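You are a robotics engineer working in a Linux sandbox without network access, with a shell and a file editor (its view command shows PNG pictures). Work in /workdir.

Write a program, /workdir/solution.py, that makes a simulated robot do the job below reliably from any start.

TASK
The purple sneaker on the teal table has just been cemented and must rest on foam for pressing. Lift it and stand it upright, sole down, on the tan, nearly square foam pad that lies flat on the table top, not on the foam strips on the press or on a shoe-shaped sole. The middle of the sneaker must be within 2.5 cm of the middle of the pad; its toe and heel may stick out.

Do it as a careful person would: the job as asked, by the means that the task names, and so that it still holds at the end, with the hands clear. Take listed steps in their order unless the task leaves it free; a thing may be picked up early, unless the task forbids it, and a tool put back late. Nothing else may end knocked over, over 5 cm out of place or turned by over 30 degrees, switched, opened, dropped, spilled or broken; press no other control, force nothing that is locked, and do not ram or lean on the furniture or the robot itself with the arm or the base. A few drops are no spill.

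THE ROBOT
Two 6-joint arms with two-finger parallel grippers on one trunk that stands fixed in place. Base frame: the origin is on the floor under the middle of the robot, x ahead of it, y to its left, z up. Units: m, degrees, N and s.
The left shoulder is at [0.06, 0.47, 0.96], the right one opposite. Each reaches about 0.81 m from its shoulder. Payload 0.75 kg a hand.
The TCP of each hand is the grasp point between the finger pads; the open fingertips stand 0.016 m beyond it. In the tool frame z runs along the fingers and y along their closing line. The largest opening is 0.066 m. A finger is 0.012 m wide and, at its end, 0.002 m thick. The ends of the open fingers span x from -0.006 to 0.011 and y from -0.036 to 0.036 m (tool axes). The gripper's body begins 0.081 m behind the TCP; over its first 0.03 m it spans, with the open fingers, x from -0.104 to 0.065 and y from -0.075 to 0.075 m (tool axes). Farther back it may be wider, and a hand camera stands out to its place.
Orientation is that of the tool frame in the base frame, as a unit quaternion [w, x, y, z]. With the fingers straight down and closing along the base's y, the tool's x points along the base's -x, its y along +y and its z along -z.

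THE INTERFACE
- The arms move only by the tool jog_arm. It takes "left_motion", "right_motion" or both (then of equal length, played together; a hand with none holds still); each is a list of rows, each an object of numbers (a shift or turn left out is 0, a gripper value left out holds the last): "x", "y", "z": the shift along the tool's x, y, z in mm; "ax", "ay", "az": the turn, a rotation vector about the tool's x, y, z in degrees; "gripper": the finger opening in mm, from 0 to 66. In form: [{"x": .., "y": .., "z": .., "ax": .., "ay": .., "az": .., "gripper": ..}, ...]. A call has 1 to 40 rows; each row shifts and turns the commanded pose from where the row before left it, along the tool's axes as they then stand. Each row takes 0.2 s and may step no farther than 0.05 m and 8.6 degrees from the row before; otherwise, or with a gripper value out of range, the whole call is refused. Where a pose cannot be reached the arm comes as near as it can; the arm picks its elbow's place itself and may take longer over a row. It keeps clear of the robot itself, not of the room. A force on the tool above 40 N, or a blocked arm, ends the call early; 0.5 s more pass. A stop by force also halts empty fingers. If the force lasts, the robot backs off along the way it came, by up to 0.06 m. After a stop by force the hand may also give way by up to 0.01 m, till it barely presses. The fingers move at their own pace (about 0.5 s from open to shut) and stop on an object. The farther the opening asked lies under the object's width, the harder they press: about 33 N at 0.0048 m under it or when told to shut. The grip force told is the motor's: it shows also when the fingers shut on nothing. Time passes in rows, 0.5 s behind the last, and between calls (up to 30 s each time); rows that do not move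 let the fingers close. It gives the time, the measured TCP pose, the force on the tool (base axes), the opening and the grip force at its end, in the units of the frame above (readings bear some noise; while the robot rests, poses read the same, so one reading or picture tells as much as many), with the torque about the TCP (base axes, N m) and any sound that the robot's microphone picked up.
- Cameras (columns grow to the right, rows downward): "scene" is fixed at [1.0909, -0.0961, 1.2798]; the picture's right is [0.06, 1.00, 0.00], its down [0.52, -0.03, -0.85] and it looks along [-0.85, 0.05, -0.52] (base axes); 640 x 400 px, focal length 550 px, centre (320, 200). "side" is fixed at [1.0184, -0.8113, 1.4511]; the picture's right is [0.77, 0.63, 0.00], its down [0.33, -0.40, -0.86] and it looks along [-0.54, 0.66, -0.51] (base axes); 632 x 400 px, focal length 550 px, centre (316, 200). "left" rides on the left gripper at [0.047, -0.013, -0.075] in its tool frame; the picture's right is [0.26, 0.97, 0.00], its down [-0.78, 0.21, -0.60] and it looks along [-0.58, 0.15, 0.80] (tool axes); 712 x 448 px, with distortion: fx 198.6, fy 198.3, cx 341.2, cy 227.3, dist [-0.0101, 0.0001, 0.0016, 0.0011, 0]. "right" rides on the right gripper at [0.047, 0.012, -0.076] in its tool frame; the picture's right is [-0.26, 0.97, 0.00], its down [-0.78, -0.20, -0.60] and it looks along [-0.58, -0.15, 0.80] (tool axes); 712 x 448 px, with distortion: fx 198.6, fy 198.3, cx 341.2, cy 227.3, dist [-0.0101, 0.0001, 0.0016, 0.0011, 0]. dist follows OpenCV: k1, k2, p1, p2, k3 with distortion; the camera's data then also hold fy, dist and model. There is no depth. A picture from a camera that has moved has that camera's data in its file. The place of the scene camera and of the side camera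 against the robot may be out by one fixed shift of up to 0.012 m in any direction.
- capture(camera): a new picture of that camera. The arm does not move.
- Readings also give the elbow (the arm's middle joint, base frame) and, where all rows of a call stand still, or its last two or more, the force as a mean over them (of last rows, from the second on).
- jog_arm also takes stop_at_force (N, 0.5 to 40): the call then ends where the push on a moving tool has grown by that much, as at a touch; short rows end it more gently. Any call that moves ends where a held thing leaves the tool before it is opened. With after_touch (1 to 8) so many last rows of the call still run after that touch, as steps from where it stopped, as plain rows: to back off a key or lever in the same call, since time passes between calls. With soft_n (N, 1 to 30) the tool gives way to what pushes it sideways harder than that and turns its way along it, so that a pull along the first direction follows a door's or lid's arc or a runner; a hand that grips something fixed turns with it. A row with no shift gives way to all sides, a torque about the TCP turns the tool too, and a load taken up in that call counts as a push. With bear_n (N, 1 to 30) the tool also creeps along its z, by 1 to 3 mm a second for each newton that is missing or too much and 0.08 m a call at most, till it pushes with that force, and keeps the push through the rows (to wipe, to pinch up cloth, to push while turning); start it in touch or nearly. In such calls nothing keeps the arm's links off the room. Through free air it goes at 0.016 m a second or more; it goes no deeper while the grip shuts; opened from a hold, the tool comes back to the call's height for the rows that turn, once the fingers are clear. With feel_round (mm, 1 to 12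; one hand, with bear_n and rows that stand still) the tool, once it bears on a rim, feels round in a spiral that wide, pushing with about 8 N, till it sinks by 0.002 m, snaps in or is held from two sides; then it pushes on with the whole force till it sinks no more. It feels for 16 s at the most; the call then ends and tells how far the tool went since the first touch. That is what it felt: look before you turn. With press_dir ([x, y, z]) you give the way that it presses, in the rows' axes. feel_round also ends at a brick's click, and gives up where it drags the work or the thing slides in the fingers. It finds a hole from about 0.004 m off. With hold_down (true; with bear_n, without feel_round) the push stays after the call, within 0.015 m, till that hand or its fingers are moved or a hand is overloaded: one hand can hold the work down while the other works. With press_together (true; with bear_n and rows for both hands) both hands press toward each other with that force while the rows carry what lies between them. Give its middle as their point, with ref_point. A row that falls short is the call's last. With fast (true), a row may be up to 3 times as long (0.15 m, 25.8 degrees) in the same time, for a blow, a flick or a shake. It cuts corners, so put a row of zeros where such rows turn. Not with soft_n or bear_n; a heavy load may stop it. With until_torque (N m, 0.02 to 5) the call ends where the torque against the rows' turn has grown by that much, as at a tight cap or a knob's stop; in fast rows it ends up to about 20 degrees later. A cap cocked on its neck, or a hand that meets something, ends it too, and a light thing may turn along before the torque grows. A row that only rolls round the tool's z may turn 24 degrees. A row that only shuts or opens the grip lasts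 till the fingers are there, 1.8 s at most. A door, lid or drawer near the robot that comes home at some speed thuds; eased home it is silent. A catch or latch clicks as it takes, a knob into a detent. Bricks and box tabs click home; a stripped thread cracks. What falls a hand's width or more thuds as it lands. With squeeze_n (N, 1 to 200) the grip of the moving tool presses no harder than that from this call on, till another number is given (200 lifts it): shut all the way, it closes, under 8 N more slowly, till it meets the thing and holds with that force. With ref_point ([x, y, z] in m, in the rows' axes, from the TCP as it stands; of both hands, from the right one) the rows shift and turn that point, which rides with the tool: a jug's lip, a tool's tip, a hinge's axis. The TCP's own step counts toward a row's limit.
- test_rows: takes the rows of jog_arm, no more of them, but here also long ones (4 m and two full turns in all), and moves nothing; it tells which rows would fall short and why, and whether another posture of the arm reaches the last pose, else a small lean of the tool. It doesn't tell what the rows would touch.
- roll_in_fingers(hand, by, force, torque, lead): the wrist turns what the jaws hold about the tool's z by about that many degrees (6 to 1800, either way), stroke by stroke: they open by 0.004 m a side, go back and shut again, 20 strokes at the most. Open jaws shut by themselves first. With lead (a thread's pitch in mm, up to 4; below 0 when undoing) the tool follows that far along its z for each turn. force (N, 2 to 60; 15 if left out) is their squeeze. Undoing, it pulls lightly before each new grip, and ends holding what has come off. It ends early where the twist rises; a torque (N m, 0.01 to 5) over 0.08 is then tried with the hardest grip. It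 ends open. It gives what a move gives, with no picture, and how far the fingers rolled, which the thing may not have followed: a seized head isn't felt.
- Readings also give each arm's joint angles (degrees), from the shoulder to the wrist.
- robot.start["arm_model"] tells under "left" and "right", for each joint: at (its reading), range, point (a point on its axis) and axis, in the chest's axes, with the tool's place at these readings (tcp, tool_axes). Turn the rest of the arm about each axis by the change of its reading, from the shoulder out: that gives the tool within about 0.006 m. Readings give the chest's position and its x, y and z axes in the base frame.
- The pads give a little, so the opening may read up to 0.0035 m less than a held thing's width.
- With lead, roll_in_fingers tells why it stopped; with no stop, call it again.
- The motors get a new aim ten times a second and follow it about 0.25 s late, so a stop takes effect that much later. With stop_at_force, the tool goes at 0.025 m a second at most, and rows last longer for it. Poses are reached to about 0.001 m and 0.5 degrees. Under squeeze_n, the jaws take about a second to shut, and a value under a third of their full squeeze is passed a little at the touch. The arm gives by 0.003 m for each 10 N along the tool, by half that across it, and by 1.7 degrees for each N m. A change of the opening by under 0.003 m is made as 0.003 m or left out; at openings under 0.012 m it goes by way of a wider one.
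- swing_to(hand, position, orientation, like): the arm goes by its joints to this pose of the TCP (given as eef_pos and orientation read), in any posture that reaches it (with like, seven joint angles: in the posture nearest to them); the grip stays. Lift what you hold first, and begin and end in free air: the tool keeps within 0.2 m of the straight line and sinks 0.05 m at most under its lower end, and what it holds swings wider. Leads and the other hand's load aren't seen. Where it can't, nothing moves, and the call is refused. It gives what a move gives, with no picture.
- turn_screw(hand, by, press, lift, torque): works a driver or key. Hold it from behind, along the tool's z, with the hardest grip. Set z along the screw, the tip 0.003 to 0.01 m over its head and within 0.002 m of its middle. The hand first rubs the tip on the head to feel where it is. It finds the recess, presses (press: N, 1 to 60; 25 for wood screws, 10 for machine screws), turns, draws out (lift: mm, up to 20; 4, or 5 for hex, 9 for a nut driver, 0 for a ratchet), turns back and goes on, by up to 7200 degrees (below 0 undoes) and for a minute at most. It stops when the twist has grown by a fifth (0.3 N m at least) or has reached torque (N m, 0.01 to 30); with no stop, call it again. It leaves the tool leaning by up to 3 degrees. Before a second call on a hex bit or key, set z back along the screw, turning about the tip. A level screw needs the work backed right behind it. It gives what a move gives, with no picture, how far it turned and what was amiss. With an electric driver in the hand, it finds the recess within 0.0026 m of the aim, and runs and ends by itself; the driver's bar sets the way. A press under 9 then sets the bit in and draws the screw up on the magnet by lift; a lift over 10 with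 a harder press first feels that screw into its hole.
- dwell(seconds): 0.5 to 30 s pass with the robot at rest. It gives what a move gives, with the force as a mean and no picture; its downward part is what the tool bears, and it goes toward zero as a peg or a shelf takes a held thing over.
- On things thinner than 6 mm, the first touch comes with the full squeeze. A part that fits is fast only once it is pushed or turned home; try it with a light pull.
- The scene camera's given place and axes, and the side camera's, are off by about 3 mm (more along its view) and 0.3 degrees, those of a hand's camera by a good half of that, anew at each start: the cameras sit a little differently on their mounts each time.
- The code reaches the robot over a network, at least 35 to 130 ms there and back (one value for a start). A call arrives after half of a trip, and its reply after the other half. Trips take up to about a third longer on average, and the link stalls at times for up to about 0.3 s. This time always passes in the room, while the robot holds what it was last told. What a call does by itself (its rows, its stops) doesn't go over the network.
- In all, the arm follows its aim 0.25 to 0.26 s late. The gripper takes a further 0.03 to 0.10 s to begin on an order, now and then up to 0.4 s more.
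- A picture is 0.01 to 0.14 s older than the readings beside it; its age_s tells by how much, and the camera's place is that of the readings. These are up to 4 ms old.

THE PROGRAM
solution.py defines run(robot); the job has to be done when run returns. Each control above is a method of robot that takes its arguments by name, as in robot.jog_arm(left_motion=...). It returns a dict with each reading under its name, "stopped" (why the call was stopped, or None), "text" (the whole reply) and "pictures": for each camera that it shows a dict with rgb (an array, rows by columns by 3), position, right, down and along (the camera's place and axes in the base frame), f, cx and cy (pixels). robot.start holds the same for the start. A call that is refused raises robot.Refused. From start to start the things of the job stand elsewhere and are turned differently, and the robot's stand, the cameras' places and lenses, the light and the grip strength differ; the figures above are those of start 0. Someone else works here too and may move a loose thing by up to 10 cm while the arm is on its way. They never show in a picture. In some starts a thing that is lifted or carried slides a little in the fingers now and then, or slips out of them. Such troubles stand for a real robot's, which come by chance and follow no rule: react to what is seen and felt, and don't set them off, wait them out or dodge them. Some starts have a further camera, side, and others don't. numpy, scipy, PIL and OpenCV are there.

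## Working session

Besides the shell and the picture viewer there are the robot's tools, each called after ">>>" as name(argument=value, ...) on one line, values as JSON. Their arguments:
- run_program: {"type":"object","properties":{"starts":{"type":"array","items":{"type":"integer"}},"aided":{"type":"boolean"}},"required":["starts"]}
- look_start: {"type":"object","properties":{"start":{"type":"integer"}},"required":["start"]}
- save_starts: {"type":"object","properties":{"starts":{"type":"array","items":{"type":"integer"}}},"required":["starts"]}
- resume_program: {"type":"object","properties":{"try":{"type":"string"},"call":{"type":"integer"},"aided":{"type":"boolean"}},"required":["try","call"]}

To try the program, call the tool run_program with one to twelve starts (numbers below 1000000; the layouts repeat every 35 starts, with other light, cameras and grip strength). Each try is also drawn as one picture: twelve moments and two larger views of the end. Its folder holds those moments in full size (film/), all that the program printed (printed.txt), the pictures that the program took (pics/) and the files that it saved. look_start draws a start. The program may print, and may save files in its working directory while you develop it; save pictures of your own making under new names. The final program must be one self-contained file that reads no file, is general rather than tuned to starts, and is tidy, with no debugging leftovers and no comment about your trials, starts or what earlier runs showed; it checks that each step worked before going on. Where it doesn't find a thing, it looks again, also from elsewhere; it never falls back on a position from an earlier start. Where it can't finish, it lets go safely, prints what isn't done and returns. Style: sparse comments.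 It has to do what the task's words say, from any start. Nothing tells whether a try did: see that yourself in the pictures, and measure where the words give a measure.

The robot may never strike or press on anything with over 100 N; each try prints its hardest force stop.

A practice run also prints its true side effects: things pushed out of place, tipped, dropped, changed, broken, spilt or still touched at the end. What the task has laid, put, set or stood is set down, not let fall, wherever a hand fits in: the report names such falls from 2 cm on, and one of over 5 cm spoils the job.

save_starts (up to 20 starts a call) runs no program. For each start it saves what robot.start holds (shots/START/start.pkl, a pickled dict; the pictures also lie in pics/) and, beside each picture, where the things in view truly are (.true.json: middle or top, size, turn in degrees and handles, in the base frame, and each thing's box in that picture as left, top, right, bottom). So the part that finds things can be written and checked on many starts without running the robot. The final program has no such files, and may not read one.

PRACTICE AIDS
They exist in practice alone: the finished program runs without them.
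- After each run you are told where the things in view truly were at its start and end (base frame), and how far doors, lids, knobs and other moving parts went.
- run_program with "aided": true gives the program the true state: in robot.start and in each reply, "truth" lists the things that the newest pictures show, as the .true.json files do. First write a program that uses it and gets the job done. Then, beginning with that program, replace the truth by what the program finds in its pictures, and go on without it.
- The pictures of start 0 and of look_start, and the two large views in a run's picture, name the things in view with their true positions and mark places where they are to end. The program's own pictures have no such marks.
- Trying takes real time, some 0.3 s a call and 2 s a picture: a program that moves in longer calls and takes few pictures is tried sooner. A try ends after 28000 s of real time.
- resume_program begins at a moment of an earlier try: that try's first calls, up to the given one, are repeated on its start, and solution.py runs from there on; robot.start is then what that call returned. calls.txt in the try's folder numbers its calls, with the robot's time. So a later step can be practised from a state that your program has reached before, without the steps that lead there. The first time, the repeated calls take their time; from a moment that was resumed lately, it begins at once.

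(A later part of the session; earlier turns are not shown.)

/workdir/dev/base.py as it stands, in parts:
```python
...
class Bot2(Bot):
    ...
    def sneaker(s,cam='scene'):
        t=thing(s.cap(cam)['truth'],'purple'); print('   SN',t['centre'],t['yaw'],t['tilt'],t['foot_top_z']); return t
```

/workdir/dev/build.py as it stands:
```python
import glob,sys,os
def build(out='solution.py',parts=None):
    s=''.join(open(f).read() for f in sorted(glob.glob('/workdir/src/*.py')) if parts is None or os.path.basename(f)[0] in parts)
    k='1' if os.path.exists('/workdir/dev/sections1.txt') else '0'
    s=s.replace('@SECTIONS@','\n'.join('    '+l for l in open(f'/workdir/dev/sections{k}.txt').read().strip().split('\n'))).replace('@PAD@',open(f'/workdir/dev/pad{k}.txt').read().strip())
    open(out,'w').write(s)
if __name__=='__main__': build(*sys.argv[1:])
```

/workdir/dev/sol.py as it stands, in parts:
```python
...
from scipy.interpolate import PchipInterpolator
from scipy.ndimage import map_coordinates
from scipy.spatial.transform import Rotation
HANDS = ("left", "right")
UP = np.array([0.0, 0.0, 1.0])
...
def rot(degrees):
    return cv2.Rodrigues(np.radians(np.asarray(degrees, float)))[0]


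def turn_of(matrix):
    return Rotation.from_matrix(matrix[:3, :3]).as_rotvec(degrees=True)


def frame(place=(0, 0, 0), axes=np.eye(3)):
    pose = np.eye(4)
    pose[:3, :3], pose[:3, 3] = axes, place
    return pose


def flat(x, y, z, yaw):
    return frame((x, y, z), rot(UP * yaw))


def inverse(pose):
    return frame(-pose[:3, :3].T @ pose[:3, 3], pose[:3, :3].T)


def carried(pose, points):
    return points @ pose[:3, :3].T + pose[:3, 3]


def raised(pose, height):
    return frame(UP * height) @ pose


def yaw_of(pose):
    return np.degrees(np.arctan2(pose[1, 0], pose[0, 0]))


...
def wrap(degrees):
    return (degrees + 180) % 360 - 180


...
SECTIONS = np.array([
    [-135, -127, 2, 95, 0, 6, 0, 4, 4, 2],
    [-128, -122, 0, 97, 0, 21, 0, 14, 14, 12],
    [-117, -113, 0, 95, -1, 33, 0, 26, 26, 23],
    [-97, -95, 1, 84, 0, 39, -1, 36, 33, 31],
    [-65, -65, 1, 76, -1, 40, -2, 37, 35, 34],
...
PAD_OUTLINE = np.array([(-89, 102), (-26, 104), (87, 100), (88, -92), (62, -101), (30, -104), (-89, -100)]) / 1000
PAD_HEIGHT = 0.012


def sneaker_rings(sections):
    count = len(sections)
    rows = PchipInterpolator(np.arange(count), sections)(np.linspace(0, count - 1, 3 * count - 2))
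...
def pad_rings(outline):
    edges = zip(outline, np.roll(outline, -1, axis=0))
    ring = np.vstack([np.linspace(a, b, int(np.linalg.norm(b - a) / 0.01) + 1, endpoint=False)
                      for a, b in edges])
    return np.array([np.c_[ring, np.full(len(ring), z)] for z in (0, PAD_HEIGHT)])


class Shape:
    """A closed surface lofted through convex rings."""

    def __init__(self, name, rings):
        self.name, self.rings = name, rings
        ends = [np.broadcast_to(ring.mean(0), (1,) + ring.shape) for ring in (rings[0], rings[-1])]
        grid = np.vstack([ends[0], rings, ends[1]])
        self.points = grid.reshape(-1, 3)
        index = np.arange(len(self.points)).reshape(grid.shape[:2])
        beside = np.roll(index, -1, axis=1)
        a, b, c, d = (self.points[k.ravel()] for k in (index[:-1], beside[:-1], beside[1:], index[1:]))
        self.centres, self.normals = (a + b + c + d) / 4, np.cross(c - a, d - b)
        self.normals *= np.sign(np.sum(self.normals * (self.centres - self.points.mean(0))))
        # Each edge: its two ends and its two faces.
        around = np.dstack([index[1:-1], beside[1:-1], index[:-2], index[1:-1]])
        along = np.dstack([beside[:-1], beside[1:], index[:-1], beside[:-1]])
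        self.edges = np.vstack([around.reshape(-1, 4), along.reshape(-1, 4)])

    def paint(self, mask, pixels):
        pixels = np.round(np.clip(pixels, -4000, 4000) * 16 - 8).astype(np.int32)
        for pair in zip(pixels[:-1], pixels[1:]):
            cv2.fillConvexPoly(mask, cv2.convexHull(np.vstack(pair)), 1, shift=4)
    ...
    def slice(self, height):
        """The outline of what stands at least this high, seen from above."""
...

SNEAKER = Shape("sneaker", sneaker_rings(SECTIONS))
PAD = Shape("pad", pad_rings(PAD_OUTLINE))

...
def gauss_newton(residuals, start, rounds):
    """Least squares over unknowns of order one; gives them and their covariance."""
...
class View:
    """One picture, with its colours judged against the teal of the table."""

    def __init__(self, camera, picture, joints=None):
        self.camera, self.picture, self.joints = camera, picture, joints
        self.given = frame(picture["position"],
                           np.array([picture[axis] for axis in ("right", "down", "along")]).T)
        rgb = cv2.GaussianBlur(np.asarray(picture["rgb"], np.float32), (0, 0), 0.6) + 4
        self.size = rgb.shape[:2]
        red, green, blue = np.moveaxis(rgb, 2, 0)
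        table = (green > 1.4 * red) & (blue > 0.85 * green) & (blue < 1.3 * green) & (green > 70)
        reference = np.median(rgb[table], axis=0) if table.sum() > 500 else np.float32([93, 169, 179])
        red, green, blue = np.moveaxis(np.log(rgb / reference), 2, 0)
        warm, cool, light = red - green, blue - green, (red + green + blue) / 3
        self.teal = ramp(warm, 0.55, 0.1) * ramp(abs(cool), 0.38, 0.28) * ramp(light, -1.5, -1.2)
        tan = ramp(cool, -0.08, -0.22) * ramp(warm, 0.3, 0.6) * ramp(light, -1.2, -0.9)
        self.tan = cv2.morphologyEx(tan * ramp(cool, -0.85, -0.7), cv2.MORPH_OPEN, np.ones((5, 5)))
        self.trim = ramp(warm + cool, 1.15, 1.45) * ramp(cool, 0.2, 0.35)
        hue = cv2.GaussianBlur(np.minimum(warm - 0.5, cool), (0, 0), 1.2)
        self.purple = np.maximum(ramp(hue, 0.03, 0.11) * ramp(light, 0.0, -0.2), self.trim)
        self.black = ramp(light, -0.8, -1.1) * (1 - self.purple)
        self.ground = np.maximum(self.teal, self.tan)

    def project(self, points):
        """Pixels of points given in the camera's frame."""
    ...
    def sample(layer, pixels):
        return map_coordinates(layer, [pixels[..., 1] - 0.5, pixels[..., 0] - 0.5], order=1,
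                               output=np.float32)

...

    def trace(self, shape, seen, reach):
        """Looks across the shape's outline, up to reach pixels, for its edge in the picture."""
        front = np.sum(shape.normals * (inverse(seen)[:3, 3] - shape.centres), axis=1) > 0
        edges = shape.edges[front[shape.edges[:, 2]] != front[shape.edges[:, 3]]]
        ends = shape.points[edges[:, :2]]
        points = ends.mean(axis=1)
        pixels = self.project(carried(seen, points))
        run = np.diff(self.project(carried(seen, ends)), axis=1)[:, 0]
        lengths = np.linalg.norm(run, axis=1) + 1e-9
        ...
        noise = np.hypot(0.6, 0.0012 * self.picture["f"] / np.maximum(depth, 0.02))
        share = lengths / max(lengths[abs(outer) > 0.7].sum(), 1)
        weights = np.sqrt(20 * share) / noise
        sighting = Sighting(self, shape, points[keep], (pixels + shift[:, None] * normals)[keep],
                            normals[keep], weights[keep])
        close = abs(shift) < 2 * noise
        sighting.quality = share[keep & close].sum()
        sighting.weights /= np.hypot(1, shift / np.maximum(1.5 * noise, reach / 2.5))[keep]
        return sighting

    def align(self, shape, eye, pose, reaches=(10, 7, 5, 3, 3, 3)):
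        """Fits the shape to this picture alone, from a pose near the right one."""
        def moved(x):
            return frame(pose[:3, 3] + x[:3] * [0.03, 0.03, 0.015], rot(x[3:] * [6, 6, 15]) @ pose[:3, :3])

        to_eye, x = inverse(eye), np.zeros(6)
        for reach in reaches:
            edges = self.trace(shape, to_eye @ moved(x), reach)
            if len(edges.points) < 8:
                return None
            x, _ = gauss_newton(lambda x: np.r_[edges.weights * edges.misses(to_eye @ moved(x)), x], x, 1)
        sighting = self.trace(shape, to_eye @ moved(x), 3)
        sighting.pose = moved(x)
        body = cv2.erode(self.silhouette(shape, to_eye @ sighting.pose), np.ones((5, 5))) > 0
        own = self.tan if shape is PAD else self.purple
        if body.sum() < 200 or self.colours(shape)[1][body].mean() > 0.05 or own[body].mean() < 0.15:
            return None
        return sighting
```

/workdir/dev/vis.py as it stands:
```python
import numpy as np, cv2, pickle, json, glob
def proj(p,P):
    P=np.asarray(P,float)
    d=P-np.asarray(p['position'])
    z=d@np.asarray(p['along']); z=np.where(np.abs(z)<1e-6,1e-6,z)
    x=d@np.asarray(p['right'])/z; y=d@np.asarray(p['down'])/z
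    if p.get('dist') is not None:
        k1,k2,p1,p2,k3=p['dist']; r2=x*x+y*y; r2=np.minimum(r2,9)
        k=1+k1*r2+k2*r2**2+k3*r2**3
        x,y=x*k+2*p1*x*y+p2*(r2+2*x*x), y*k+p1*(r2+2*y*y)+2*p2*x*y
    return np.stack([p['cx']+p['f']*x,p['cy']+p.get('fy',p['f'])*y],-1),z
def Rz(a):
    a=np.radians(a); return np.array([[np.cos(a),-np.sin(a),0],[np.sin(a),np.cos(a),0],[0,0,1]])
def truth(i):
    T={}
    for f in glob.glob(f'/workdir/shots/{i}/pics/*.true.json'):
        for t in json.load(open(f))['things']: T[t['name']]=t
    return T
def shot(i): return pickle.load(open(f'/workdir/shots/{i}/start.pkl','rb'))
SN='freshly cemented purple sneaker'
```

View /workdir/dev/t.png

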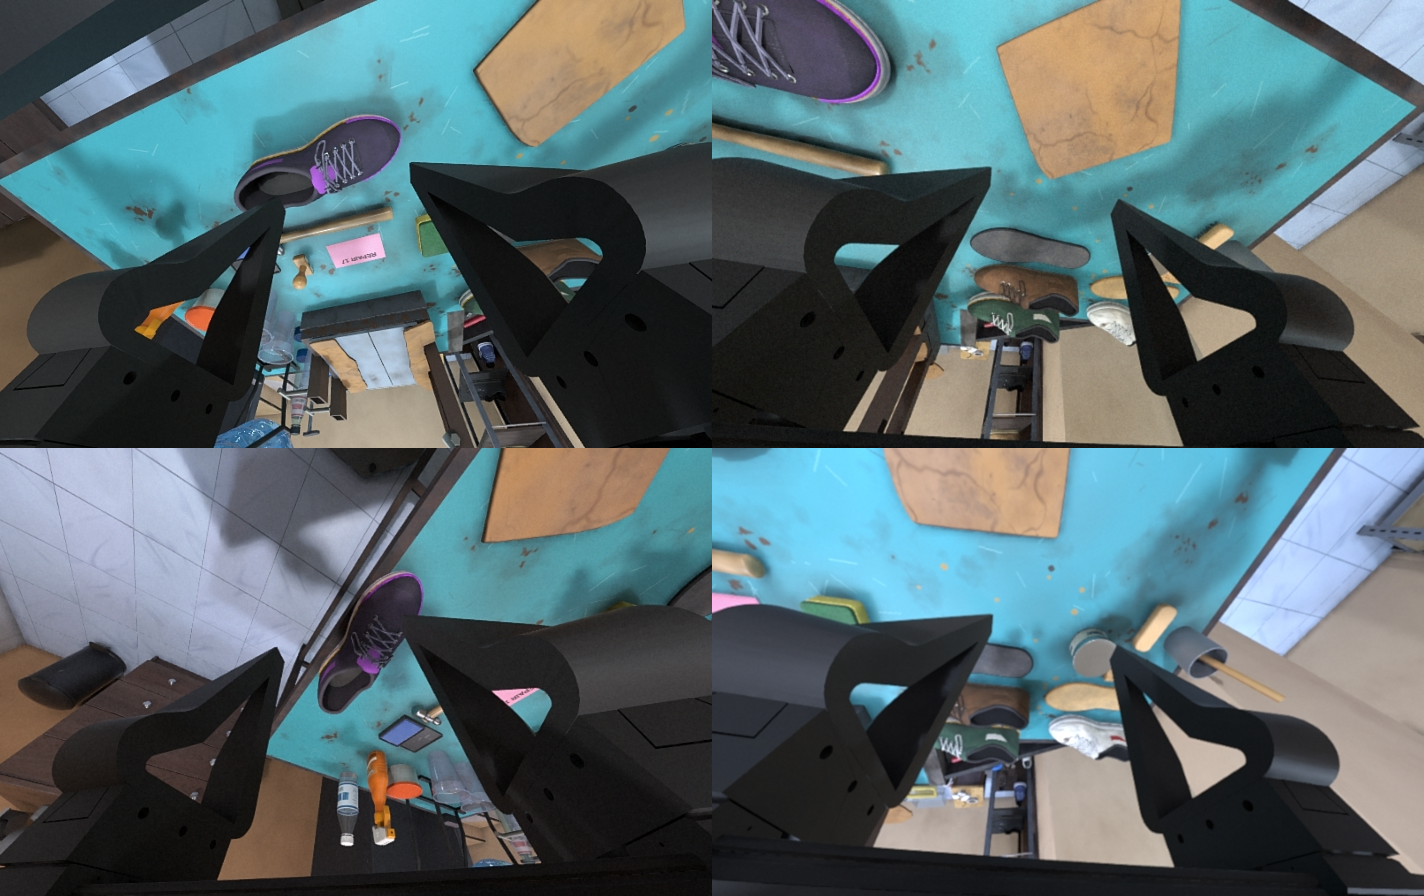

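```bash
cd /workdir; python3 - <<'EOF'
import re
s=open('src/a_geometry.py').read()
s=s.replace("from scipy.ndimage import map_coordinates","from scipy.ndimage import map_coordinates, maximum_filter")
s=s.replace('''def yaw_of(pose):''','''def between(a, b, share):
    return frame(a[:3, 3] + share * (b[:3, 3] - a[:3, 3]),
                 rot(share * turn_of(b @ inverse(a))) @ a[:3, :3])


def yaw_of(pose):''')
open('src/a_geometry.py','w').write(s)

s=open('src/c_view.py').read()
s=s.replace('''    def __init__(self, camera, picture, joints=None):
        self.camera, self.picture, self.joints = camera, picture, joints
''','''    def __init__(self, camera, picture, joints=None):
        self.camera, self.picture, self.joints = camera, picture, joints
''')
s=s.replace('''    def trace(self, shape, seen, reach):''','''    def from_above(self, layer, eye, z):
        """A layer of the picture, laid on the level plane at this height."""
        points = carried(inverse(eye), np.dstack([GRID, np.full(GRID.shape[:2], z)]))
        return self.sample(layer, self.project(points)) * np.float32(points[..., 2] > 0.03)

    def match(self, shape, eye, table):
        """How well the shape fits at each turn and each place on the table."""
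        def spread(plane, stencils):
            return np.array([cv2.filter2D(plane, -1, stencil, borderType=cv2.BORDER_CONSTANT)
                             for stencil in stencils])

        own, other = (self.tan, self.teal) if shape is PAD else (self.purple, self.ground)
        inside = np.mean([spread(self.from_above(own - 3 * other, eye, table + z), stencils)
                          for z, stencils in shape.stencils.items()], axis=0)
        around = spread(self.from_above(other - self.tan * (shape is PAD), eye, table), shape.halos)
        return np.maximum(inside, 0) * np.maximum(0.3 + around, 0)

    def trace(self, shape, seen, reach):''')
s=s.replace('''    def align(self, shape, eye, pose, reaches=(10, 7, 5, 3, 3, 3)):''','''    def align(self, shape, eye, pose):''')
s=s.replace('''        for reach in reaches:
''','''        first = int(np.clip(0.02 * self.picture["f"] / np.linalg.norm(eye[:3, 3] - pose[:3, 3]), 8, 28))
        for reach in (first, 3 * first // 4, first // 2, 5, 3, 3):
''')
s=s.replace("        return sighting\n\n","        return sighting\n\n") 
open('src/c_view.py','w').write(s.rstrip('\n')+'\n')

s=open('src/b_shapes.py').read()
s=s.replace('''PAD_HEIGHT = 0.012
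''','''PAD_HEIGHT = 0.012
CELL = 0.01
GRID = np.dstack(np.meshgrid(np.arange(0.1, 0.9, CELL), np.arange(-0.75, 0.75, CELL), indexing="ij"))
YAWS = np.arange(0, 360, 10)
''')
s=s.replace('''class Shape:''','''def stencil(outline, yaw, grow=0):
    mask = np.zeros((35, 35), np.uint8)
    cells = outline @ rot(UP * yaw)[:2, :2].T / CELL + 17
    cv2.fillPoly(mask, [np.round(cells[:, ::-1] * 16).astype(np.int32)], 1, shift=4)
    if grow:
        mask = cv2.dilate(mask, None, iterations=grow) - mask
    else:
        mask = cv2.erode(mask, cv2.getStructuringElement(cv2.MORPH_CROSS, (3, 3)))
    return np.float32(mask) / mask.sum(dtype=np.float32)


class Shape:''')
s=s.replace("def __init__(self, name, rings):","def __init__(self, name, rings, levels):")
s=s.replace('''along.reshape(-1, 4)])
''','''along.reshape(-1, 4)])
        self.footprint = self.slice(0)
        self.stencils = {z: [stencil(self.slice(z), yaw) for yaw in YAWS] for z in levels}
        self.halos = [stencil(self.footprint, yaw, 2) for yaw in YAWS]
''')
s=s.replace('sneaker_rings(SECTIONS))','sneaker_rings(SECTIONS), (0.015, 0.045, 0.07))').replace('pad_rings(PAD_OUTLINE))','pad_rings(PAD_OUTLINE), (PAD_HEIGHT,))')
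open('src/b_shapes.py','w').write(s)
EOF
cat > src/d_arm.py <<'EOF'


# ---------------------------------------------------------------- arms

class Arm:
    """The kinematics of one arm, as its own readings have them."""

    def __init__(self, start, hand):
        model = start["arm_model"][hand]
        chest = frame(start["chest position"], np.transpose(start["chest axes"]))
        self.used = [k for k, (low, high) in enumerate(model["range"]) if low < high]
        self.home, self.limits, points, axes = (
            np.array(model[key])[self.used] for key in ("at", "range", "point", "axis"))
        self.points, self.axes = carried(chest, points), axes @ chest[:3, :3].T
        tool_axes = Rotation.from_matrix(np.transpose(model["tool_axes"])).as_matrix()
        self.tool = chest @ frame(model["tcp"], tool_axes)
        self.shoulder, elbow, wrist = self.points[[1, 2, 4]]
        self.span = np.linalg.norm(elbow - self.shoulder) + np.linalg.norm(wrist - elbow)
        self.wrist = carried(inverse(self.tool), wrist)

    def links(self, joints):
        poses = [np.eye(4)]
        for point, axis, angle in zip(self.points, self.axes, joints - self.home):
            turn = rot(axis * angle)
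            poses.append(poses[-1] @ frame(point - turn @ point, turn))
        return np.array(poses[1:])

    def place(self, joints):
        return self.links(joints)[-1] @ self.tool

    def solve(self, pose, joints):
        """The joint angles near these that put the tool at the pose, or as near as it gets."""
        for _ in range(40):
            links = self.links(joints)
            tool = links[-1] @ self.tool
            miss = np.r_[pose[:3, 3] - tool[:3, 3], 0.2 * np.radians(turn_of(pose @ inverse(tool)))]
            if np.linalg.norm(miss) < 1e-4:
                break
            axes = np.einsum("kij,kj->ki", links[:, :3, :3], self.axes)
            points = np.einsum("kij,kj->ki", links[:, :3, :3], self.points) + links[:, :3, 3]
            slope = np.hstack([np.cross(axes, tool[:3, 3] - points), 0.2 * axes])
            step = np.degrees(np.linalg.solve(slope @ slope.T + 2e-4 * np.eye(len(joints)), slope @ miss))
            joints = np.clip(joints + step / max(1, abs(step).max() / 15), *self.limits.T)
        return joints
EOF
cat > src/e_world.py <<'EOF'


# ---------------------------------------------------------------- what is known

# Standard deviations in m and degrees. Arms: a shift and the joints' zero errors.
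# Cameras and things: a shift and a turn.
ARM_ERROR = (0.008, 0.008, 0.006, 2, 1, 1, 4, 1.5, 1.5)
HAND_CAMERA_ERROR = (0.0015, 0.0015, 0.002, 0.25, 0.25, 0.25)
FIXED_CAMERA_ERROR = (0.007, 0.007, 0.009, 0.35, 0.35, 0.35)
ON_TABLE = (0.1, 0.1, 0.001, 0.5, 0.5, 30)
ON_PAD = (0.1, 0.1, 0.008, 5, 4, 30)
IN_HAND = (0.006, 0.006, 0.007, 6, 6, 4)


class World:
    """A Kalman filter over table, pad, sneaker and the errors of arms and cameras."""

    def __init__(self, arms, cameras):
        errors = {"table": (0.02,), "pad": ON_TABLE, "sneaker": ON_TABLE}
        errors.update({hand + " arm": ARM_ERROR for hand in HANDS})
        errors.update({name: HAND_CAMERA_ERROR if name in HANDS else FIXED_CAMERA_ERROR for name in cameras})
        ends = np.cumsum([len(error) for error in errors.values()])
        self.part = {name: slice(end - len(errors[name]), end) for name, end in zip(errors, ends)}
        spread = np.concatenate(list(errors.values()))
        self.x, self.covariance = np.zeros(len(spread)), np.diag(spread ** 2)
        self.drift = 0.08 * spread
        self.drift[self.part["table"]] = 0.0005
        self.drift[self.part["pad"]] = self.drift[self.part["sneaker"]] = (0.001, 0.001, 0, 0, 0, 0.3)
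        self.arms, self.anchors, self.free = arms, {}, np.zeros(GRID.shape[:2])

    @property
    def table(self):
        return self.x[0]

    def tool(self, hand, joints, x=None):
        error = (self.x if x is None else x)[self.part[hand + " arm"]]
        return frame(error[:3]) @ self.arms[hand].place(joints + error[3:])

    def joints_for(self, hand, pose, near):
        error = self.x[self.part[hand + " arm"]]
        return self.arms[hand].solve(frame(-error[:3]) @ pose, near + error[3:]) - error[3:]

    def eye(self, view, x=None):
        error = (self.x if x is None else x)[self.part[view.camera]]
        eye = view.given @ frame(error[:3], rot(error[3:]))
        if view.camera in HANDS:
            return self.tool(view.camera, view.joints, x) @ inverse(self.arms[view.camera].place(view.joints)) @ eye
        return eye

    def pose(self, shape, x=None):
        x = self.x if x is None else x
        change = x[self.part[shape.name]]
        return raised(self.anchors[shape] @ frame(change[:3], rot(change[3:])), x[0])

    def expect(self, shape, pose, error):
        """Forgets where the shape was and takes it to be near this pose."""
        part = self.part[shape.name]
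        self.anchors[shape] = raised(pose, -self.table)
        self.x[part] = self.covariance[part] = self.covariance[:, part] = 0
        self.covariance[part, part] = np.diag(np.square(error))

    def expect_lying(self, shape, pose):
        high = shape is SNEAKER and PAD in self.anchors and overlap(pose[None], self.pose(PAD), 0.01)[0] > 0
        self.expect(shape, flat(*pose[:2, 3], self.table + high * 0.008, yaw_of(pose)), ON_PAD if high else ON_TABLE)

    def fuse(self, sightings, tolerance=np.inf):
        """Takes the sightings in, less those that don't fit, unless they are too great a surprise."""
        root = np.linalg.cholesky(self.covariance)

        def misses(u):
            x = self.x + root @ u
            return [s.weights * s.misses(inverse(self.eye(s.view, x)) @ self.pose(s.shape, x)) for s in sightings]

        sightings = list(sightings)
        while sightings:
            u, covariance = gauss_newton(lambda u: np.concatenate([u] + misses(u)), 0 * self.x, 3)
            costs = [miss @ miss for miss in misses(u)]
            self.report = (u @ u, costs)
            if u @ u + sum(costs) - 10 * len(costs) > tolerance:
                return False
            if max(costs) < 60:
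                self.x, self.covariance = self.x + root @ u, root @ covariance @ root.T
                return True
            del sightings[int(np.argmax(costs))]
        return False

    def sight(self, shape, views, poses):
        sightings = [view.align(shape, self.eye(view), pose) for view, pose in zip(views, poses)]
        return [s for s in sightings if s and s.quality > 0.25]

    def search(self, shape, views):
        """The best sightings of the shape anywhere on the table."""
        matches = np.array([view.match(shape, self.eye(view), self.table) for view in views])
        votes, found = poll(matches), []
        for _ in range(3):
            yaw, x, y = np.unravel_index(np.argmax(votes), votes.shape)
            turn = abs(wrap(YAWS - YAWS[yaw]))[:, None, None]
            distance = np.linalg.norm(GRID - GRID[x, y], axis=2)
            for near in (turn <= 10, turn >= 170):
                peaks = [np.unravel_index(np.argmax((match + 0.1 - distance) * near * (distance < 0.05)), match.shape)
                         for match in matches]
                found.append(self.sight(shape, views, [flat(*GRID[x, y], self.table, YAWS[yaw]) for yaw, x, y in peaks]))
            if max(map(weight_of, found)) > 1.3:
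                break
            votes[(distance < 0.05) & ((turn < 30) | (turn > 150))] = 0
        return max(found, key=weight_of)

    def find_table(self, views):
        def votes(z):
            return sum(poll([view.match(shape, view.given, z) for view in views]).max() for shape in (PAD, SNEAKER))

        rough = max(np.arange(0.56, 0.9, 0.04), key=votes)
        self.x[0] = max(rough + np.arange(-0.03, 0.04, 0.01), key=votes)

    def locate(self, shape, views):
        """Brings the place of a thing that lies or stands up to date; false if it isn't seen."""
        if shape in self.anchors:
            sightings = self.sight(shape, views, [self.pose(shape)] * len(views))
            if weight_of(sightings) > 0.8 and self.fuse(sightings, 50):
                return True
        sightings = self.search(shape, views)
        if weight_of(sightings) < 0.6:
            return False
        self.expect_lying(shape, max(sightings, key=lambda s: s.quality).pose)
        return self.fuse(sightings)

    def observe(self, views, held=None):
        """Tells which of pad and sneaker were seen; held is where the hand should have the sneaker."""
        if not self.anchors:
            self.find_table(views)
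        self.covariance += np.diag(self.drift ** 2)
        seen = {PAD: self.locate(PAD, views)}
        if held is None:
            seen[SNEAKER] = self.locate(SNEAKER, views)
        else:
            self.expect(SNEAKER, held, IN_HAND)
            seen[SNEAKER] = self.fuse(self.sight(SNEAKER, views, [held] * len(views)), 80)
        bare = np.max([view.from_above(view.teal, self.eye(view), self.table) for view in views], axis=0)
        self.free = np.maximum(0.95 * self.free, cv2.morphologyEx(bare, cv2.MORPH_CLOSE, np.ones((2, 2))))
        return seen


def poll(matches):
    return sum(maximum_filter(match, 3, mode="wrap") + match / 4 for match in matches)


def weight_of(sightings):
    return sum(sighting.quality for sighting in sightings)


def soles(poses):
    """The outline of the sneaker on the table, for each of these poses."""
    return np.einsum("kij,nj->kni", poses[:, :2, :2], SNEAKER.footprint) + poses[:, None, :2, 3]


def overlap(poses, pad, margin):
    """The share of the sneaker's outline that lies over the pad, for each pose."""
    local = (soles(poses) - pad[:2, 3]) @ pad[:2, :2]
    return np.all(abs(local) < PAD_OUTLINE.max(axis=0) + margin, axis=2).mean(axis=1)
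EOF
cat > dev/t_world.py <<'EOF'
import sys,time; sys.path.insert(0,'dev')
import build; build.build('dev/sol.py','abcde')
from vis import shot,truth,SN
from sol import *
np.set_printoptions(precision=1,suppress=True,linewidth=200)
drop=sys.argv[1].split(',') if len(sys.argv)>1 else []
X=[]
for i in range(35):
    st=shot(i); T=truth(i); t0=time.process_time()
    arms={h:Arm(st,h) for h in HANDS}; pics={c:p for c,p in st['pictures'].items() if c not in drop}
    W=World(arms,pics)
    views=[View(c,p,np.array(st[c+'_joint angles'])[arms[c].used] if c in HANDS else None) for c,p in pics.items()]
    W.find_table(views); z0=W.table; t1=time.process_time(); o=f'{i:2d} z0 {z0:.2f}'
    for sh,t in((PAD,T['foam pad']),(SNEAKER,T[SN])):
        ok=W.locate(sh,views); o+=f' | {sh.name} {ok}'
        if ok: o+=f' u {W.report[0]:.0f} {np.array(W.report[1]).round()}'
    for sh,t in((PAD,T['foam pad']),(SNEAKER,T[SN])):
        if sh in W.anchors: p=W.pose(sh); o+=f' {(p[:3,3]-[*t["centre"][:2],.71])*1000} {wrap(yaw_of(p)-t["yaw"]):.1f}'
    print(o,f't {t1-t0:.1f} {time.process_time()-t1:.1f}'); X.append(W.x.copy())
X=np.array(X); np.set_printoptions(precision=4)
for k,s in W.part.items(): print(k,X[:,s].mean(0),X[:,s].std(0))
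EOF
OMP_NUM_THREADS=1 OPENBLAS_NUM_THREADS=1 python3 dev/t_world.py
```

```text
 0 z0 0.71 | pad True u 5 [2. 1. 1. 3.] | sneaker True u 2 [1. 3. 7.] [-3.3  0.6 -3.3] 0.7 [-2.2  0.1 -3.9] 0.2 t 13.6 1.1
 1 z0 0.71 | pad True u 5 [2. 2. 2. 3.] | sneaker True u 1 [3. 4. 2.] [0.  7.  1.3] -0.1 [-3.4  5.9  1.1] -0.5 t 13.5 1.0
 2 z0 0.71 | pad True u 4 [2. 2. 2. 2.] | sneaker True u 4 [3. 3. 3. 3.] [-0.1  4.9  1. ] 0.3 [0.3 2.2 1.4] 0.2 t 13.2 1.1
 3 z0 0.70 | pad True u 5 [2. 1. 1. 2.] | sneaker True u 3 [1. 4. 3.] [-3.7 -0.8 -0.7] -0.4 [-4.2 -3.7 -0.6] 0.2 t 12.9 1.0
 4 z0 0.71 | pad True u 4 [3. 2. 3.] | sneaker True u 4 [ 4.  4. 20.] [-4.6  0.8  4.8] -0.2 [-4.3  2.3  4.6] 0.1 t 12.3 0.9
 5 z0 0.71 | pad True u 9 [2. 1. 2. 2.] | sneaker True u 4 [2. 3. 1. 5.] [1.2 2.7 2.7] 0.5 [2.2 2.9 2.9] 0.5 t 12.3 1.0
 6 z0 0.71 | pad True u 5 [4. 1. 3. 3.] | sneaker True u 6 [ 6.  4. 10.  3.] [3.8 5.4 3.5] -0.2 [5.5 3.6 4.4] 0.3 t 12.1 1.0
 7 z0 0.72 | pad True u 4 [2. 2. 3.] | sneaker True u 3 [2. 4.] [-1.5  3.4  6.3] -0.2 [-1.5  4.   6.9] -0.6 t 12.5 0.9
 8 z0 0.71 | pad True u 5 [2. 2. 2. 2.] | sneaker True u 5 [5. 4. 6. 3.] [3.2 2.8 4. ] -0.4 [3.7 1.8 4.9] 0.2 t 12.2 1.0
 9 z0 0.72 | pad True u 2 [6. 2. 1.] | sneaker True u 8 [4. 1. 2. 6.] [-3.3 -3.7  4.1] 0.6 [-1.  -2.7  4. ] 0.3 t 12.1 1.0
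10 z0 0.72 | pad True u 4 [4. 2. 2. 3.] | sneaker True u 5 [1. 3. 2.] [-4.8  2.8  1.8] -0.2 [-6.3  1.5  1.7] 0.3 t 12.7 1.0
11 z0 0.70 | pad True u 4 [4. 1. 1. 1.] | sneaker True u 7 [4. 7. 2. 8.] [ 6.8  2.9 -2.9] -0.1 [ 6.6  1.6 -1.9] -0.3 t 12.3 1.0
12 z0 0.70 | pad True u 3 [2. 1. 1. 1.] | sneaker True u 9 [6. 3. 6. 5.] [-2.9  7.   1. ] -0.2 [-2.7  6.3  2.4] -0.2 t 11.8 1.0
13 z0 0.71 | pad True u 3 [3. 3. 3.] | sneaker True u 4 [3. 3. 4. 4.] [-1.2 -1.1  1.8] -0.3 [ 1.6 -2.7  1.8] 0.3 t 12.1 0.9
14 z0 0.71 | pad True u 5 [1. 1. 2. 1.] | sneaker True u 5 [2. 3. 2. 3.] [ 0.1  2.6 -0.3] 0.1 [ 3.1  0.6 -0.1] 0.4 t 12.1 1.0
15 z0 0.71 | pad True u 5 [3. 2. 2. 2.] | sneaker True u 3 [3. 4. 7. 4.] [ 2.6 -4.8  1.7] 0.6 [ 3.8 -4.2  2.1] 0.2 t 12.0 1.0
16 z0 0.70 | pad True u 3 [3. 2. 2. 2.] | sneaker True u 1 [1. 6.] [6.  6.8 0.2] -0.3 [5.3 6.4 0.4] 0.1 t 12.3 1.0
17 z0 0.72 | pad True u 4 [2. 1. 4.] | sneaker True u 3 [6. 4. 5. 6.] [-2.9 -0.9  3.6] 0.2 [-1.7  0.2  4.1] -0.2 t 12.3 1.0
18 z0 0.71 | pad True u 3 [1. 2. 4.] | sneaker True u 9 [5. 4. 4. 4.] [1.  2.7 0.5] 0.7 [2.  2.4 0.8] 0.1 t 11.7 1.0
19 z0 0.71 | pad True u 4 [1. 1. 1. 1.] | sneaker True u 2 [5. 4.] [-5.2  4.5  1. ] 0.5 [-3.6  3.5  1.1] 0.1 t 12.6 1.0
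20 z0 0.71 | pad True u 3 [1. 1. 1. 5.] | sneaker True u 1 [5. 3. 6.] [-1.7 -0.7 -0.3] 0.6 [-1.4 -1.7  0.3] 0.1 t 12.5 1.0
21 z0 0.71 | pad True u 4 [2. 2. 2. 2.] | sneaker True u 6 [7. 4. 3.] [-3.3  3.8 -1.9] 0.4 [-1.4 -1.6 -0.9] 0.6 t 12.4 1.0
22 z0 0.72 | pad True u 6 [1. 1. 2. 1.] | sneaker True u 4 [8. 3. 6.] [ 1.8  8.3 -0.2] -0.7 [1.  4.8 1.4] -0.2 t 12.6 1.0
23 z0 0.70 | pad True u 4 [2. 3. 2.] | sneaker True u 3 [3. 3. 4. 4.] [-1.1  2.3 -2.8] 0.6 [ 0.5 -1.8 -2.5] 0.1 t 12.7 1.0
24 z0 0.71 | pad True u 4 [3. 1. 2. 1.] | sneaker True u 4 [5. 6. 4. 6.] [ 2.2 -1.5  2.2] -0.3 [ 2.3 -4.   2.5] -0.1 t 12.6 1.0
25 z0 0.71 | pad True u 5 [2. 2. 2. 2.] | sneaker True u 6 [6. 4. 5. 3.] [-1.1  1.4  3.6] 0.8 [0.3 0.  4.6] 0.2 t 12.7 1.0
26 z0 0.70 | pad True u 6 [1. 1. 2. 2.] | sneaker True u 3 [3. 2. 2.] [3.2 6.5 5. ] -0.0 [2.3 4.9 4.9] -0.1 t 12.6 1.0
27 z0 0.70 | pad True u 5 [1. 1. 1. 2.] | sneaker True u 1 [2. 2.] [ 7.8  3.7 -2.8] 0.2 [ 7.5  0.7 -2. ] -0.1 t 12.7 1.3
28 z0 0.71 | pad True u 5 [3. 2. 1. 2.] | sneaker True u 7 [6. 6. 5.] [2.6 5.5 3.5] 0.5 [3.3 5.6 3.5] 0.5 t 14.7 1.2
29 z0 0.71 | pad True u 3 [1. 1. 2.] | sneaker True u 4 [4. 2. 3. 3.] [-0.9  4.   4.8] -0.1 [1.9 3.4 4.7] 0.2 t 14.7 1.2
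30 z0 0.70 | pad True u 3 [3. 1. 2. 4.] | sneaker True u 2 [6. 2.] [8.5 2.6 0. ] -0.2 [ 9.2 -1.6  0.5] 1.0 t 14.8 1.2
31 z0 0.71 | pad True u 4 [4. 3. 2. 3.] | sneaker True u 6 [4. 4. 7. 4.] [0.8 5.6 2.3] 179.5 [0.5 5.7 2.4] -0.3 t 14.8 1.2
32 z0 0.71 | pad True u 2 [1. 2. 1.] | sneaker True u 2 [2. 2. 4. 2.] [-0.4  1.5  0.5] -0.5 [ 0.4 -2.   0.8] 0.4 t 14.0 1.1
33 z0 0.71 | pad True u 6 [2. 2. 2. 2.] | sneaker True u 8 [4. 5. 7. 3.] [5.2 1.  2.5] 0.5 [6.8 0.7 3.1] 0.2 t 13.7 1.2
34 z0 0.71 | pad True u 8 [1. 3. 2. 1.] | sneaker True u 9 [4. 8. 6. 6.] [0.1 0.1 3. ] -0.6 [ 0.4 -2.   3.7] 0.2 t 14.1 1.0
table [0.7117] [0.0024]
pad [-0.0018 -0.0019 -0.0002  0.066   0.0367  0.374 ] [0.0129 0.0103 0.0002 0.2552 0.2778 2.0282]
sneaker [ 0.0011 -0.0013  0.0002  0.0188 -0.1716  0.0411] [0.0038 0.004  0.0002 0.1441 0.1453 0.7703]
left arm [ 0.0001  0.0011  0.0007  0.0908 -0.1443 -0.0406 -0.3431  0.0946 -0.2688] [0.0022 0.0035 0.0014 1.0407 0.1932 0.1544 2.4768 0.6549 1.1988]
right arm [-0.0005 -0.0018 -0.0009 -0.0427 -0.0952 -0.0284  0.0788 -0.3934 -0.275 ] [0.0032 0.0029 0.0015 1.043  0.2339 0.1988 1.7964 0.6768 1.2327]
scene [ 0.0001  0.0009 -0.0011  0.0442  0.0301 -0.0329] [0.0025 0.0018 0.0033 0.1213 0.1277 0.1027]
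right [-0.0001 -0.      0.0001 -0.0018  0.0145  0.0033] [0.0001 0.0001 0.0002 0.0179 0.0276 0.0261]
left [ 0.      0.     -0.      0.0013 -0.0039  0.0053] [0.0001 0.0001 0.0002 0.0118 0.0256 0.0262]
side [-0.0003  0.0009 -0.0021  0.0682 -0.0028 -0.0189] [0.0026 0.0018 0.0034 0.1208 0.0932 0.1168]
```

```bash
cd /workdir; python3 - <<'EOF'
s=open('src/c_view.py').read()
s=s.replace("def match(self, shape, eye, table):","def match(self, shape, eye, table, turns=len(YAWS)):").replace("for stencil in stencils])","for stencil in stencils[:turns]])")
open('src/c_view.py','w').write(s)
s=open('src/e_world.py').read()
s=s.replace("return sum(poll([view.match(shape, view.given, z) for view in views]).max() for shape in (PAD, SNEAKER))","return poll([view.match(PAD, self.eye(view), z, len(YAWS) // 2) for view in views]).max()")
s=s.replace("rough + np.arange(-0.03, 0.04, 0.01)","rough + np.linspace(-0.02, 0.02, 5)")
s=s.replace('''        seen = {PAD: self.locate(PAD, views)}
        if held is None:''','''        seen = {PAD: self.locate(PAD, views), SNEAKER: False}
        if not self.anchors:
            return seen
        if held is None:''')
open('src/e_world.py','w').write(s)
EOF
export OMP_NUM_THREADS=1 OPENBLAS_NUM_THREADS=1; (python3 dev/t_world.py side > /tmp/a.txt &  python3 dev/t_world.py side,scene > /tmp/b.txt; wait); head -35 /tmp/a.txt; head -35 /tmp/b.txt
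```

```text
 0 z0 0.71 | pad True u 4 [2. 1. 1.] | sneaker True u 1 [1. 2.] [-1.8  0.1 -3.7] 0.4 [-2.2 -1.3 -3.8] -0.3 t 1.6 1.0
 1 z0 0.71 | pad True u 4 [3. 1. 2.] | sneaker True u 1 [3. 4.] [-4.  10.6  1.4] -0.4 [-8.7  9.1  1.2] -0.7 t 1.6 0.8
 2 z0 0.71 | pad True u 4 [2. 2. 2.] | sneaker True u 3 [3. 3. 3.] [-2.4  6.9  0.2] 0.4 [-2.1  4.6  0.7] 0.1 t 1.5 0.9
 3 z0 0.70 | pad True u 5 [2. 1. 2.] | sneaker True u 3 [1. 4.] [-4.  -0.9 -0.7] -0.4 [-4.1 -3.9 -0.5] 0.3 t 1.7 0.9
 4 z0 0.72 | pad True u 3 [2. 2.] | sneaker True u 1 [3. 4.] [-1.7  4.   5.5] -0.3 [-1.9  3.8  5.6] 0.2 t 1.7 0.8
 5 z0 0.71 | pad True u 7 [2. 1. 2.] | sneaker True u 2 [2. 3. 1.] [1.9 0.5 2.3] 0.5 [3.3 1.1 2.7] 0.7 t 1.6 0.9
 6 z0 0.71 | pad True u 4 [4. 1. 2.] | sneaker True u 5 [6. 4. 9.] [0.5 6.8 3.4] 0.1 [4.9 4.4 4.5] 0.6 t 1.7 0.9
 7 z0 0.72 | pad True u 1 [2. 2.] | sneaker True u 2 [3. 3.] [-0.8 -1.2  8.1] -0.1 [-0.  -1.   8.6] -0.4 t 1.7 0.8
 8 z0 0.70 | pad True u 3 [2. 2. 2.] | sneaker True u 4 [5. 4. 6.] [0.2 6.  1.7] -0.2 [2.5 5.  2.7] 0.5 t 1.7 0.9
 9 z0 0.72 | pad True u 2 [6. 2.] | sneaker True u 7 [4. 1. 3.] [-3.2 -3.5  4.3] 0.6 [-1.8 -2.9  3.9] 0.1 t 1.7 0.9
10 z0 0.72 | pad True u 3 [3. 2. 2.] | sneaker True u 5 [1. 2.] [-3.6  1.3  4. ] -0.1 [-4.6  0.7  4. ] 0.6 t 1.6 0.8
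11 z0 0.70 | pad True u 3 [4. 1. 1.] | sneaker True u 5 [4. 6. 3.] [ 4.7  3.7 -2.2] -0.2 [ 3.6  3.5 -2.3] -0.3 t 1.5 0.9
12 z0 0.70 | pad True u 2 [2. 1. 1.] | sneaker True u 7 [6. 3. 5.] [-3.   9.4  1.1] -0.3 [-3.6  8.2  2.5] -0.3 t 1.5 0.8
13 z0 0.71 | pad True u 2 [2. 3.] | sneaker True u 4 [3. 3. 4.] [ 2.3 -1.5  3.4] -0.3 [ 5.  -3.1  3.4] 0.3 t 1.5 0.8
14 z0 0.72 | pad True u 5 [1. 1. 2.] | sneaker True u 5 [2. 2. 2.] [-4.7  2.4  0.1] 0.3 [-0.8  0.4  0.4] 0.7 t 1.5 0.8
15 z0 0.71 | pad True u 3 [3. 2. 2.] | sneaker True u 2 [3. 4. 7.] [ 1.  -7.1  2.8] 0.7 [ 3.1 -5.8  3.6] 0.3 t 1.5 0.8
16 z0 0.71 | pad True u 1 [3. 2. 2.] | sneaker False [4.3 6.1 1.4] -0.3 t 1.5 0.8
17 z0 0.72 | pad True u 2 [2. 1.] | sneaker True u 1 [5. 4. 5.] [ 0.2 -2.   4. ] 0.2 [ 1.1 -1.7  4.5] -0.3 t 1.5 0.8
18 z0 0.71 | pad True u 2 [1. 2.] | sneaker True u 8 [6. 5. 3.] [0.7 6.3 0.1] 0.8 [2.1 5.4 0.7] 0.0 t 1.3 0.7
19 z0 0.71 | pad True u 3 [1. 1. 1.] | sneaker True u 3 [5. 4.] [-4.4  5.2  1.1] 0.6 [-2.7  4.1  1.2] 0.1 t 1.4 0.8
20 z0 0.71 | pad True u 1 [1. 1. 1.] | sneaker True u 1 [5. 3.] [-1.6  2.1 -1.1] 0.5 [-1.7  1.9 -0.6] -0.0 t 1.6 0.9
21 z0 0.71 | pad True u 3 [2. 2. 2.] | sneaker True u 4 [7. 4.] [-1.7  5.7 -3.3] 0.3 [ 1.  -0.  -2.8] 0.8 t 1.6 0.9
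22 z0 0.68 | pad True u 5 [1. 2. 2.] | sneaker True u 3 [8. 3.] [ 5.2  5.9 -3.4] -0.7 [ 4.3  2.3 -2.2] -0.1 t 1.6 0.8
23 z0 0.70 | pad True u 4 [2. 3.] | sneaker True u 3 [3. 3. 4.] [-3.5  1.1 -3.9] 0.7 [-0.8 -3.6 -3.7] 0.4 t 1.7 0.9
24 z0 0.71 | pad True u 3 [2. 1. 2.] | sneaker True u 2 [5. 6. 4.] [2.2 0.3 1.8] -0.3 [ 2.5 -1.9  1.9] -0.1 t 1.6 0.9
25 z0 0.71 | pad True u 3 [2. 2. 2.] | sneaker True u 5 [6. 4. 6.] [0.9 2.5 6.6] 0.8 [2.5 1.6 7.2] 0.1 t 1.6 0.9
26 z0 0.70 | pad True u 5 [1. 1. 2.] | sneaker True u 2 [1. 2.] [3.1 5.6 6.9] -0.3 [0.8 3.3 6.6] -0.3 t 1.5 0.9
27 z0 0.71 | pad True u 3 [1. 1. 1.] | sneaker False [ 2.5  4.7 -5.4] -0.3 t 1.6 0.8
28 z0 0.71 | pad True u 4 [3. 2. 1.] | sneaker True u 2 [6. 6.] [0.6 8.9 4. ] 0.3 [-0.5  9.7  3.6] 0.2 t 1.6 0.9
29 z0 0.72 | pad True u 2 [1. 2.] | sneaker True u 3 [3. 2. 3.] [-1.5  3.   6.1] -0.1 [1.9 2.9 6.3] 0.3 t 1.6 0.9
30 z0 0.71 | pad True u 2 [3. 1. 2.] | sneaker True u 2 [6. 2.] [9.1 0.9 0. ] -0.2 [ 9.9 -3.2  0.6] 1.0 t 1.6 0.9
31 z0 0.71 | pad True u 2 [4. 3. 2.] | sneaker True u 5 [4. 4. 5.] [-0.2 10.2  0.3] 179.5 [-0.4  8.9  0.7] -0.5 t 1.7 0.9
32 z0 0.71 | pad True u 1 [4. 1. 6.] | sneaker True u 13 [2. 3. 6.] [-1.6 -1.2  1.5] 178.8 [-0.9  0.3  2.8] 0.3 t 1.7 0.9
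33 z0 0.71 | pad True u 5 [2. 2. 2.] | sneaker True u 7 [4. 5. 7.] [3.1 0.3 4.1] 0.8 [ 7.1 -0.7  5. ] 0.6 t 1.7 0.9
34 z0 0.73 | pad True u 6 [1. 2.] | sneaker True u 4 [4. 4. 5.] [-3.  -2.4  3.9] -0.8 [-3.7 -4.   4.4] -0.2 t 1.6 0.9
 0 z0 0.68 | pad True u 4 [4. 7.] | sneaker False [ 34.5  32.8 -54.6] -92.0 t 1.1 0.7
 1 z0 0.71 | pad True u 3 [0. 2.] | sneaker True u 0 [3.] [ 3.9  7.9 -0.3] -2.0 [-9.5 10.1 -0.1] -2.4 t 1.1 0.6
 2 z0 0.70 | pad True u 0 [2. 2.] | sneaker True u 1 [3. 3.] [ 1.3  9.1 -2.6] -1.9 [-9.8  4.2 -2.3] -2.2 t 1.0 0.6
 3 z0 0.69 | pad True u 3 [1. 1.] | sneaker True u 4 [4.] [-5.3  6.7 -3.3] 0.3 [ 1.5  1.5 -3. ] 1.0 t 1.0 0.6
 4 z0 0.71 | pad True u 0 [1.] | sneaker True u 0 [4.] [ 7.4 10.   5.4] -2.4 [-7.5 11.7  5.3] -1.8 t 1.1 0.7
 5 z0 0.71 | pad True u 1 [1. 2.] | sneaker True u 2 [3. 4.] [-16.   -1.9  -1.3] 2.9 [ 2.7 -2.3 -1.1] 3.1 t 1.1 0.6
 6 z0 0.71 | pad True u 2 [1. 2.] | sneaker True u 4 [4. 8.] [-2.5  4.4  2.6] 0.3 [3.2 1.1 3.4] 0.9 t 1.1 0.7
 7 z0 0.71 | pad True u 0 [2.] | sneaker True u 0 [2.] [ 2.3 -4.5  3.4] 1.5 [14.  -7.2  3.3] 0.9 t 1.1 0.7
 8 z0 0.70 | pad True u 2 [2. 2.] | sneaker True u 2 [4. 6.] [ 3.1 12.9  0.4] -0.2 [ 6.  11.9  1.1] 0.7 t 1.1 0.6
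 9 z0 0.66 | pad True u 0 [5.] | sneaker True u 16 [2. 3.] [ -1.9  28.7 -25.4] 90.0 [ -7.1  -9.9 -24.8] 3.0 t 1.1 0.6
10 z0 0.71 | pad True u 1 [2. 2.] | sneaker True u 1 [2.] [-4.9 -0.9  1.5] 1.5 [ 4.8 -4.7  1.7] 2.3 t 1.1 0.6
11 z0 0.68 | pad True u 8 [7. 9.] | sneaker True u 57 [10.  3.] [ 18.   70.7 -23.7] -91.0 [ -1.9  36.2 -22. ] -0.3 t 1.1 0.6
12 z0 0.69 | pad True u 1 [1. 1.] | sneaker True u 5 [3. 4.] [7.3 9.9 1.2] -1.1 [2.  7.5 1.9] -1.6 t 1.1 0.6
13 z0 0.71 | pad True u 1 [1. 2.] | sneaker True u 2 [3. 4.] [-3.5 -1.5  3.6] 0.3 [ 3.5 -3.8  3.6] 1.1 t 1.1 0.7
14 z0 0.71 | pad True u 4 [1. 1.] | sneaker True u 3 [2. 3.] [-17.5   1.9  -2.4] 1.6 [-4.8 -1.  -2.5] 2.3 t 1.0 0.6
15 z0 0.71 | pad True u 1 [2. 2.] | sneaker True u 1 [4. 6.] [-6.2 -2.5  4.8] 1.7 [ 1.9 -1.8  5.2] 1.2 t 1.0 0.6
16 z0 0.70 | pad True u 1 [1. 2.] | sneaker False [ 5.2 14.8 -4.8] -0.3 t 1.0 0.5
17 z0 0.72 | pad True u 1 [1.] | sneaker True u 2 [4. 5.] [ 2.2 -2.5  5.1] -0.4 [ 0.3 -1.8  5.1] -1.0 t 1.0 0.6
18 z0 0.64 | pad True u 7 [1.] | sneaker True u 9 [4. 6.] [ 5.9  5.7 -8.5] -0.3 [-4.5  1.8 -8.2] -1.7 t 1.0 0.6
19 z0 0.67 | pad True u 7 [ 5. 11.] | sneaker True u 37 [9.] [ 37.9  55.6 -28.1] 88.3 [ 10.2  20.1 -26.8] -0.3 t 1.0 0.6
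20 z0 0.69 | pad True u 1 [1. 1.] | sneaker True u 1 [3.] [-1.8  5.8 -1.7] 1.2 [ 2.2  4.4 -1.5] 0.8 t 1.0 0.6
21 z0 0.71 | pad True u 1 [2. 2.] | sneaker True u 0 [3.] [-0.   6.8 -1.1] 0.3 [ 4.6  1.6 -1.1] 1.0 t 1.0 0.6
22 z0 0.71 | pad True u 3 [1. 2.] | sneaker True u 1 [2.] [0.3 3.4 0.5] 0.1 [4.6 1.3 0.7] 0.9 t 1.0 0.6
23 z0 0.70 | pad True u 1 [2.] | sneaker True u 3 [3. 4.] [-16.9   4.5  -2.9] 1.5 [-4.3 -0.3 -3. ] 0.7 t 1.0 0.6
24 z0 0.72 | pad True u 1 [1. 2.] | sneaker True u 2 [6. 4.] [4.6 2.9 3.7] -1.0 [0.  1.  3.6] -0.8 t 1.0 0.6
25 z0 0.71 | pad True u 2 [1. 2.] | sneaker True u 3 [4. 6.] [-1.7  2.2  5.7] 2.2 [9.1 0.1 6. ] 1.6 t 1.0 0.6
26 z0 0.64 | pad True u 5 [5. 2.] | sneaker False [ 37.   41.4 -67.1] -91.6 t 0.9 0.5
27 z0 0.54 | pad True u 1 [7.] | sneaker False [  29.8   51.3 -169.2] 88.6 t 0.9 0.5
28 z0 0.70 | pad True u 2 [1. 1.] | sneaker True u 2 [6.] [ 3.5 13.3  2.1] -1.6 [-8.6 13.9  2.4] -1.6 t 0.8 0.5
29 z0 0.71 | pad True u 0 [1.] | sneaker True u 3 [2. 2.] [ 6.6 -2.1  2.7] -0.6 [ 5.7 -4.7  2.8] -0.4 t 1.0 0.6
30 z0 0.71 | pad True u 1 [1. 2.] | sneaker True u 1 [2.] [2.8 3.3 2. ] 1.0 [12.2  0.4  2.1] 2.3 t 1.1 0.7
31 z0 0.71 | pad True u 1 [3. 2.] | sneaker True u 2 [4. 5.] [ 2.2  9.7 -0.8] 178.1 [-11.5   6.6  -0.6] -2.1 t 1.1 0.6
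32 z0 0.71 | pad True u 0 [1. 2.] | sneaker True u 2 [2. 4.] [4.  5.4 4.8] -0.5 [4.4 1.9 4.8] 0.3 t 1.1 0.6
33 z0 0.72 | pad True u 1 [1. 2.] | sneaker True u 2 [4. 6.] [-6.3 -2.4  4.1] 2.7 [11.1 -4.8  4.7] 2.6 t 1.0 0.6
34 z0 0.72 | pad True u 3 [2. 3.] | sneaker True u 4 [7. 6.] [6.3 0.9 2.6] -1.8 [0.4 0.2 2.8] -1.0 t 1.0 0.6
```

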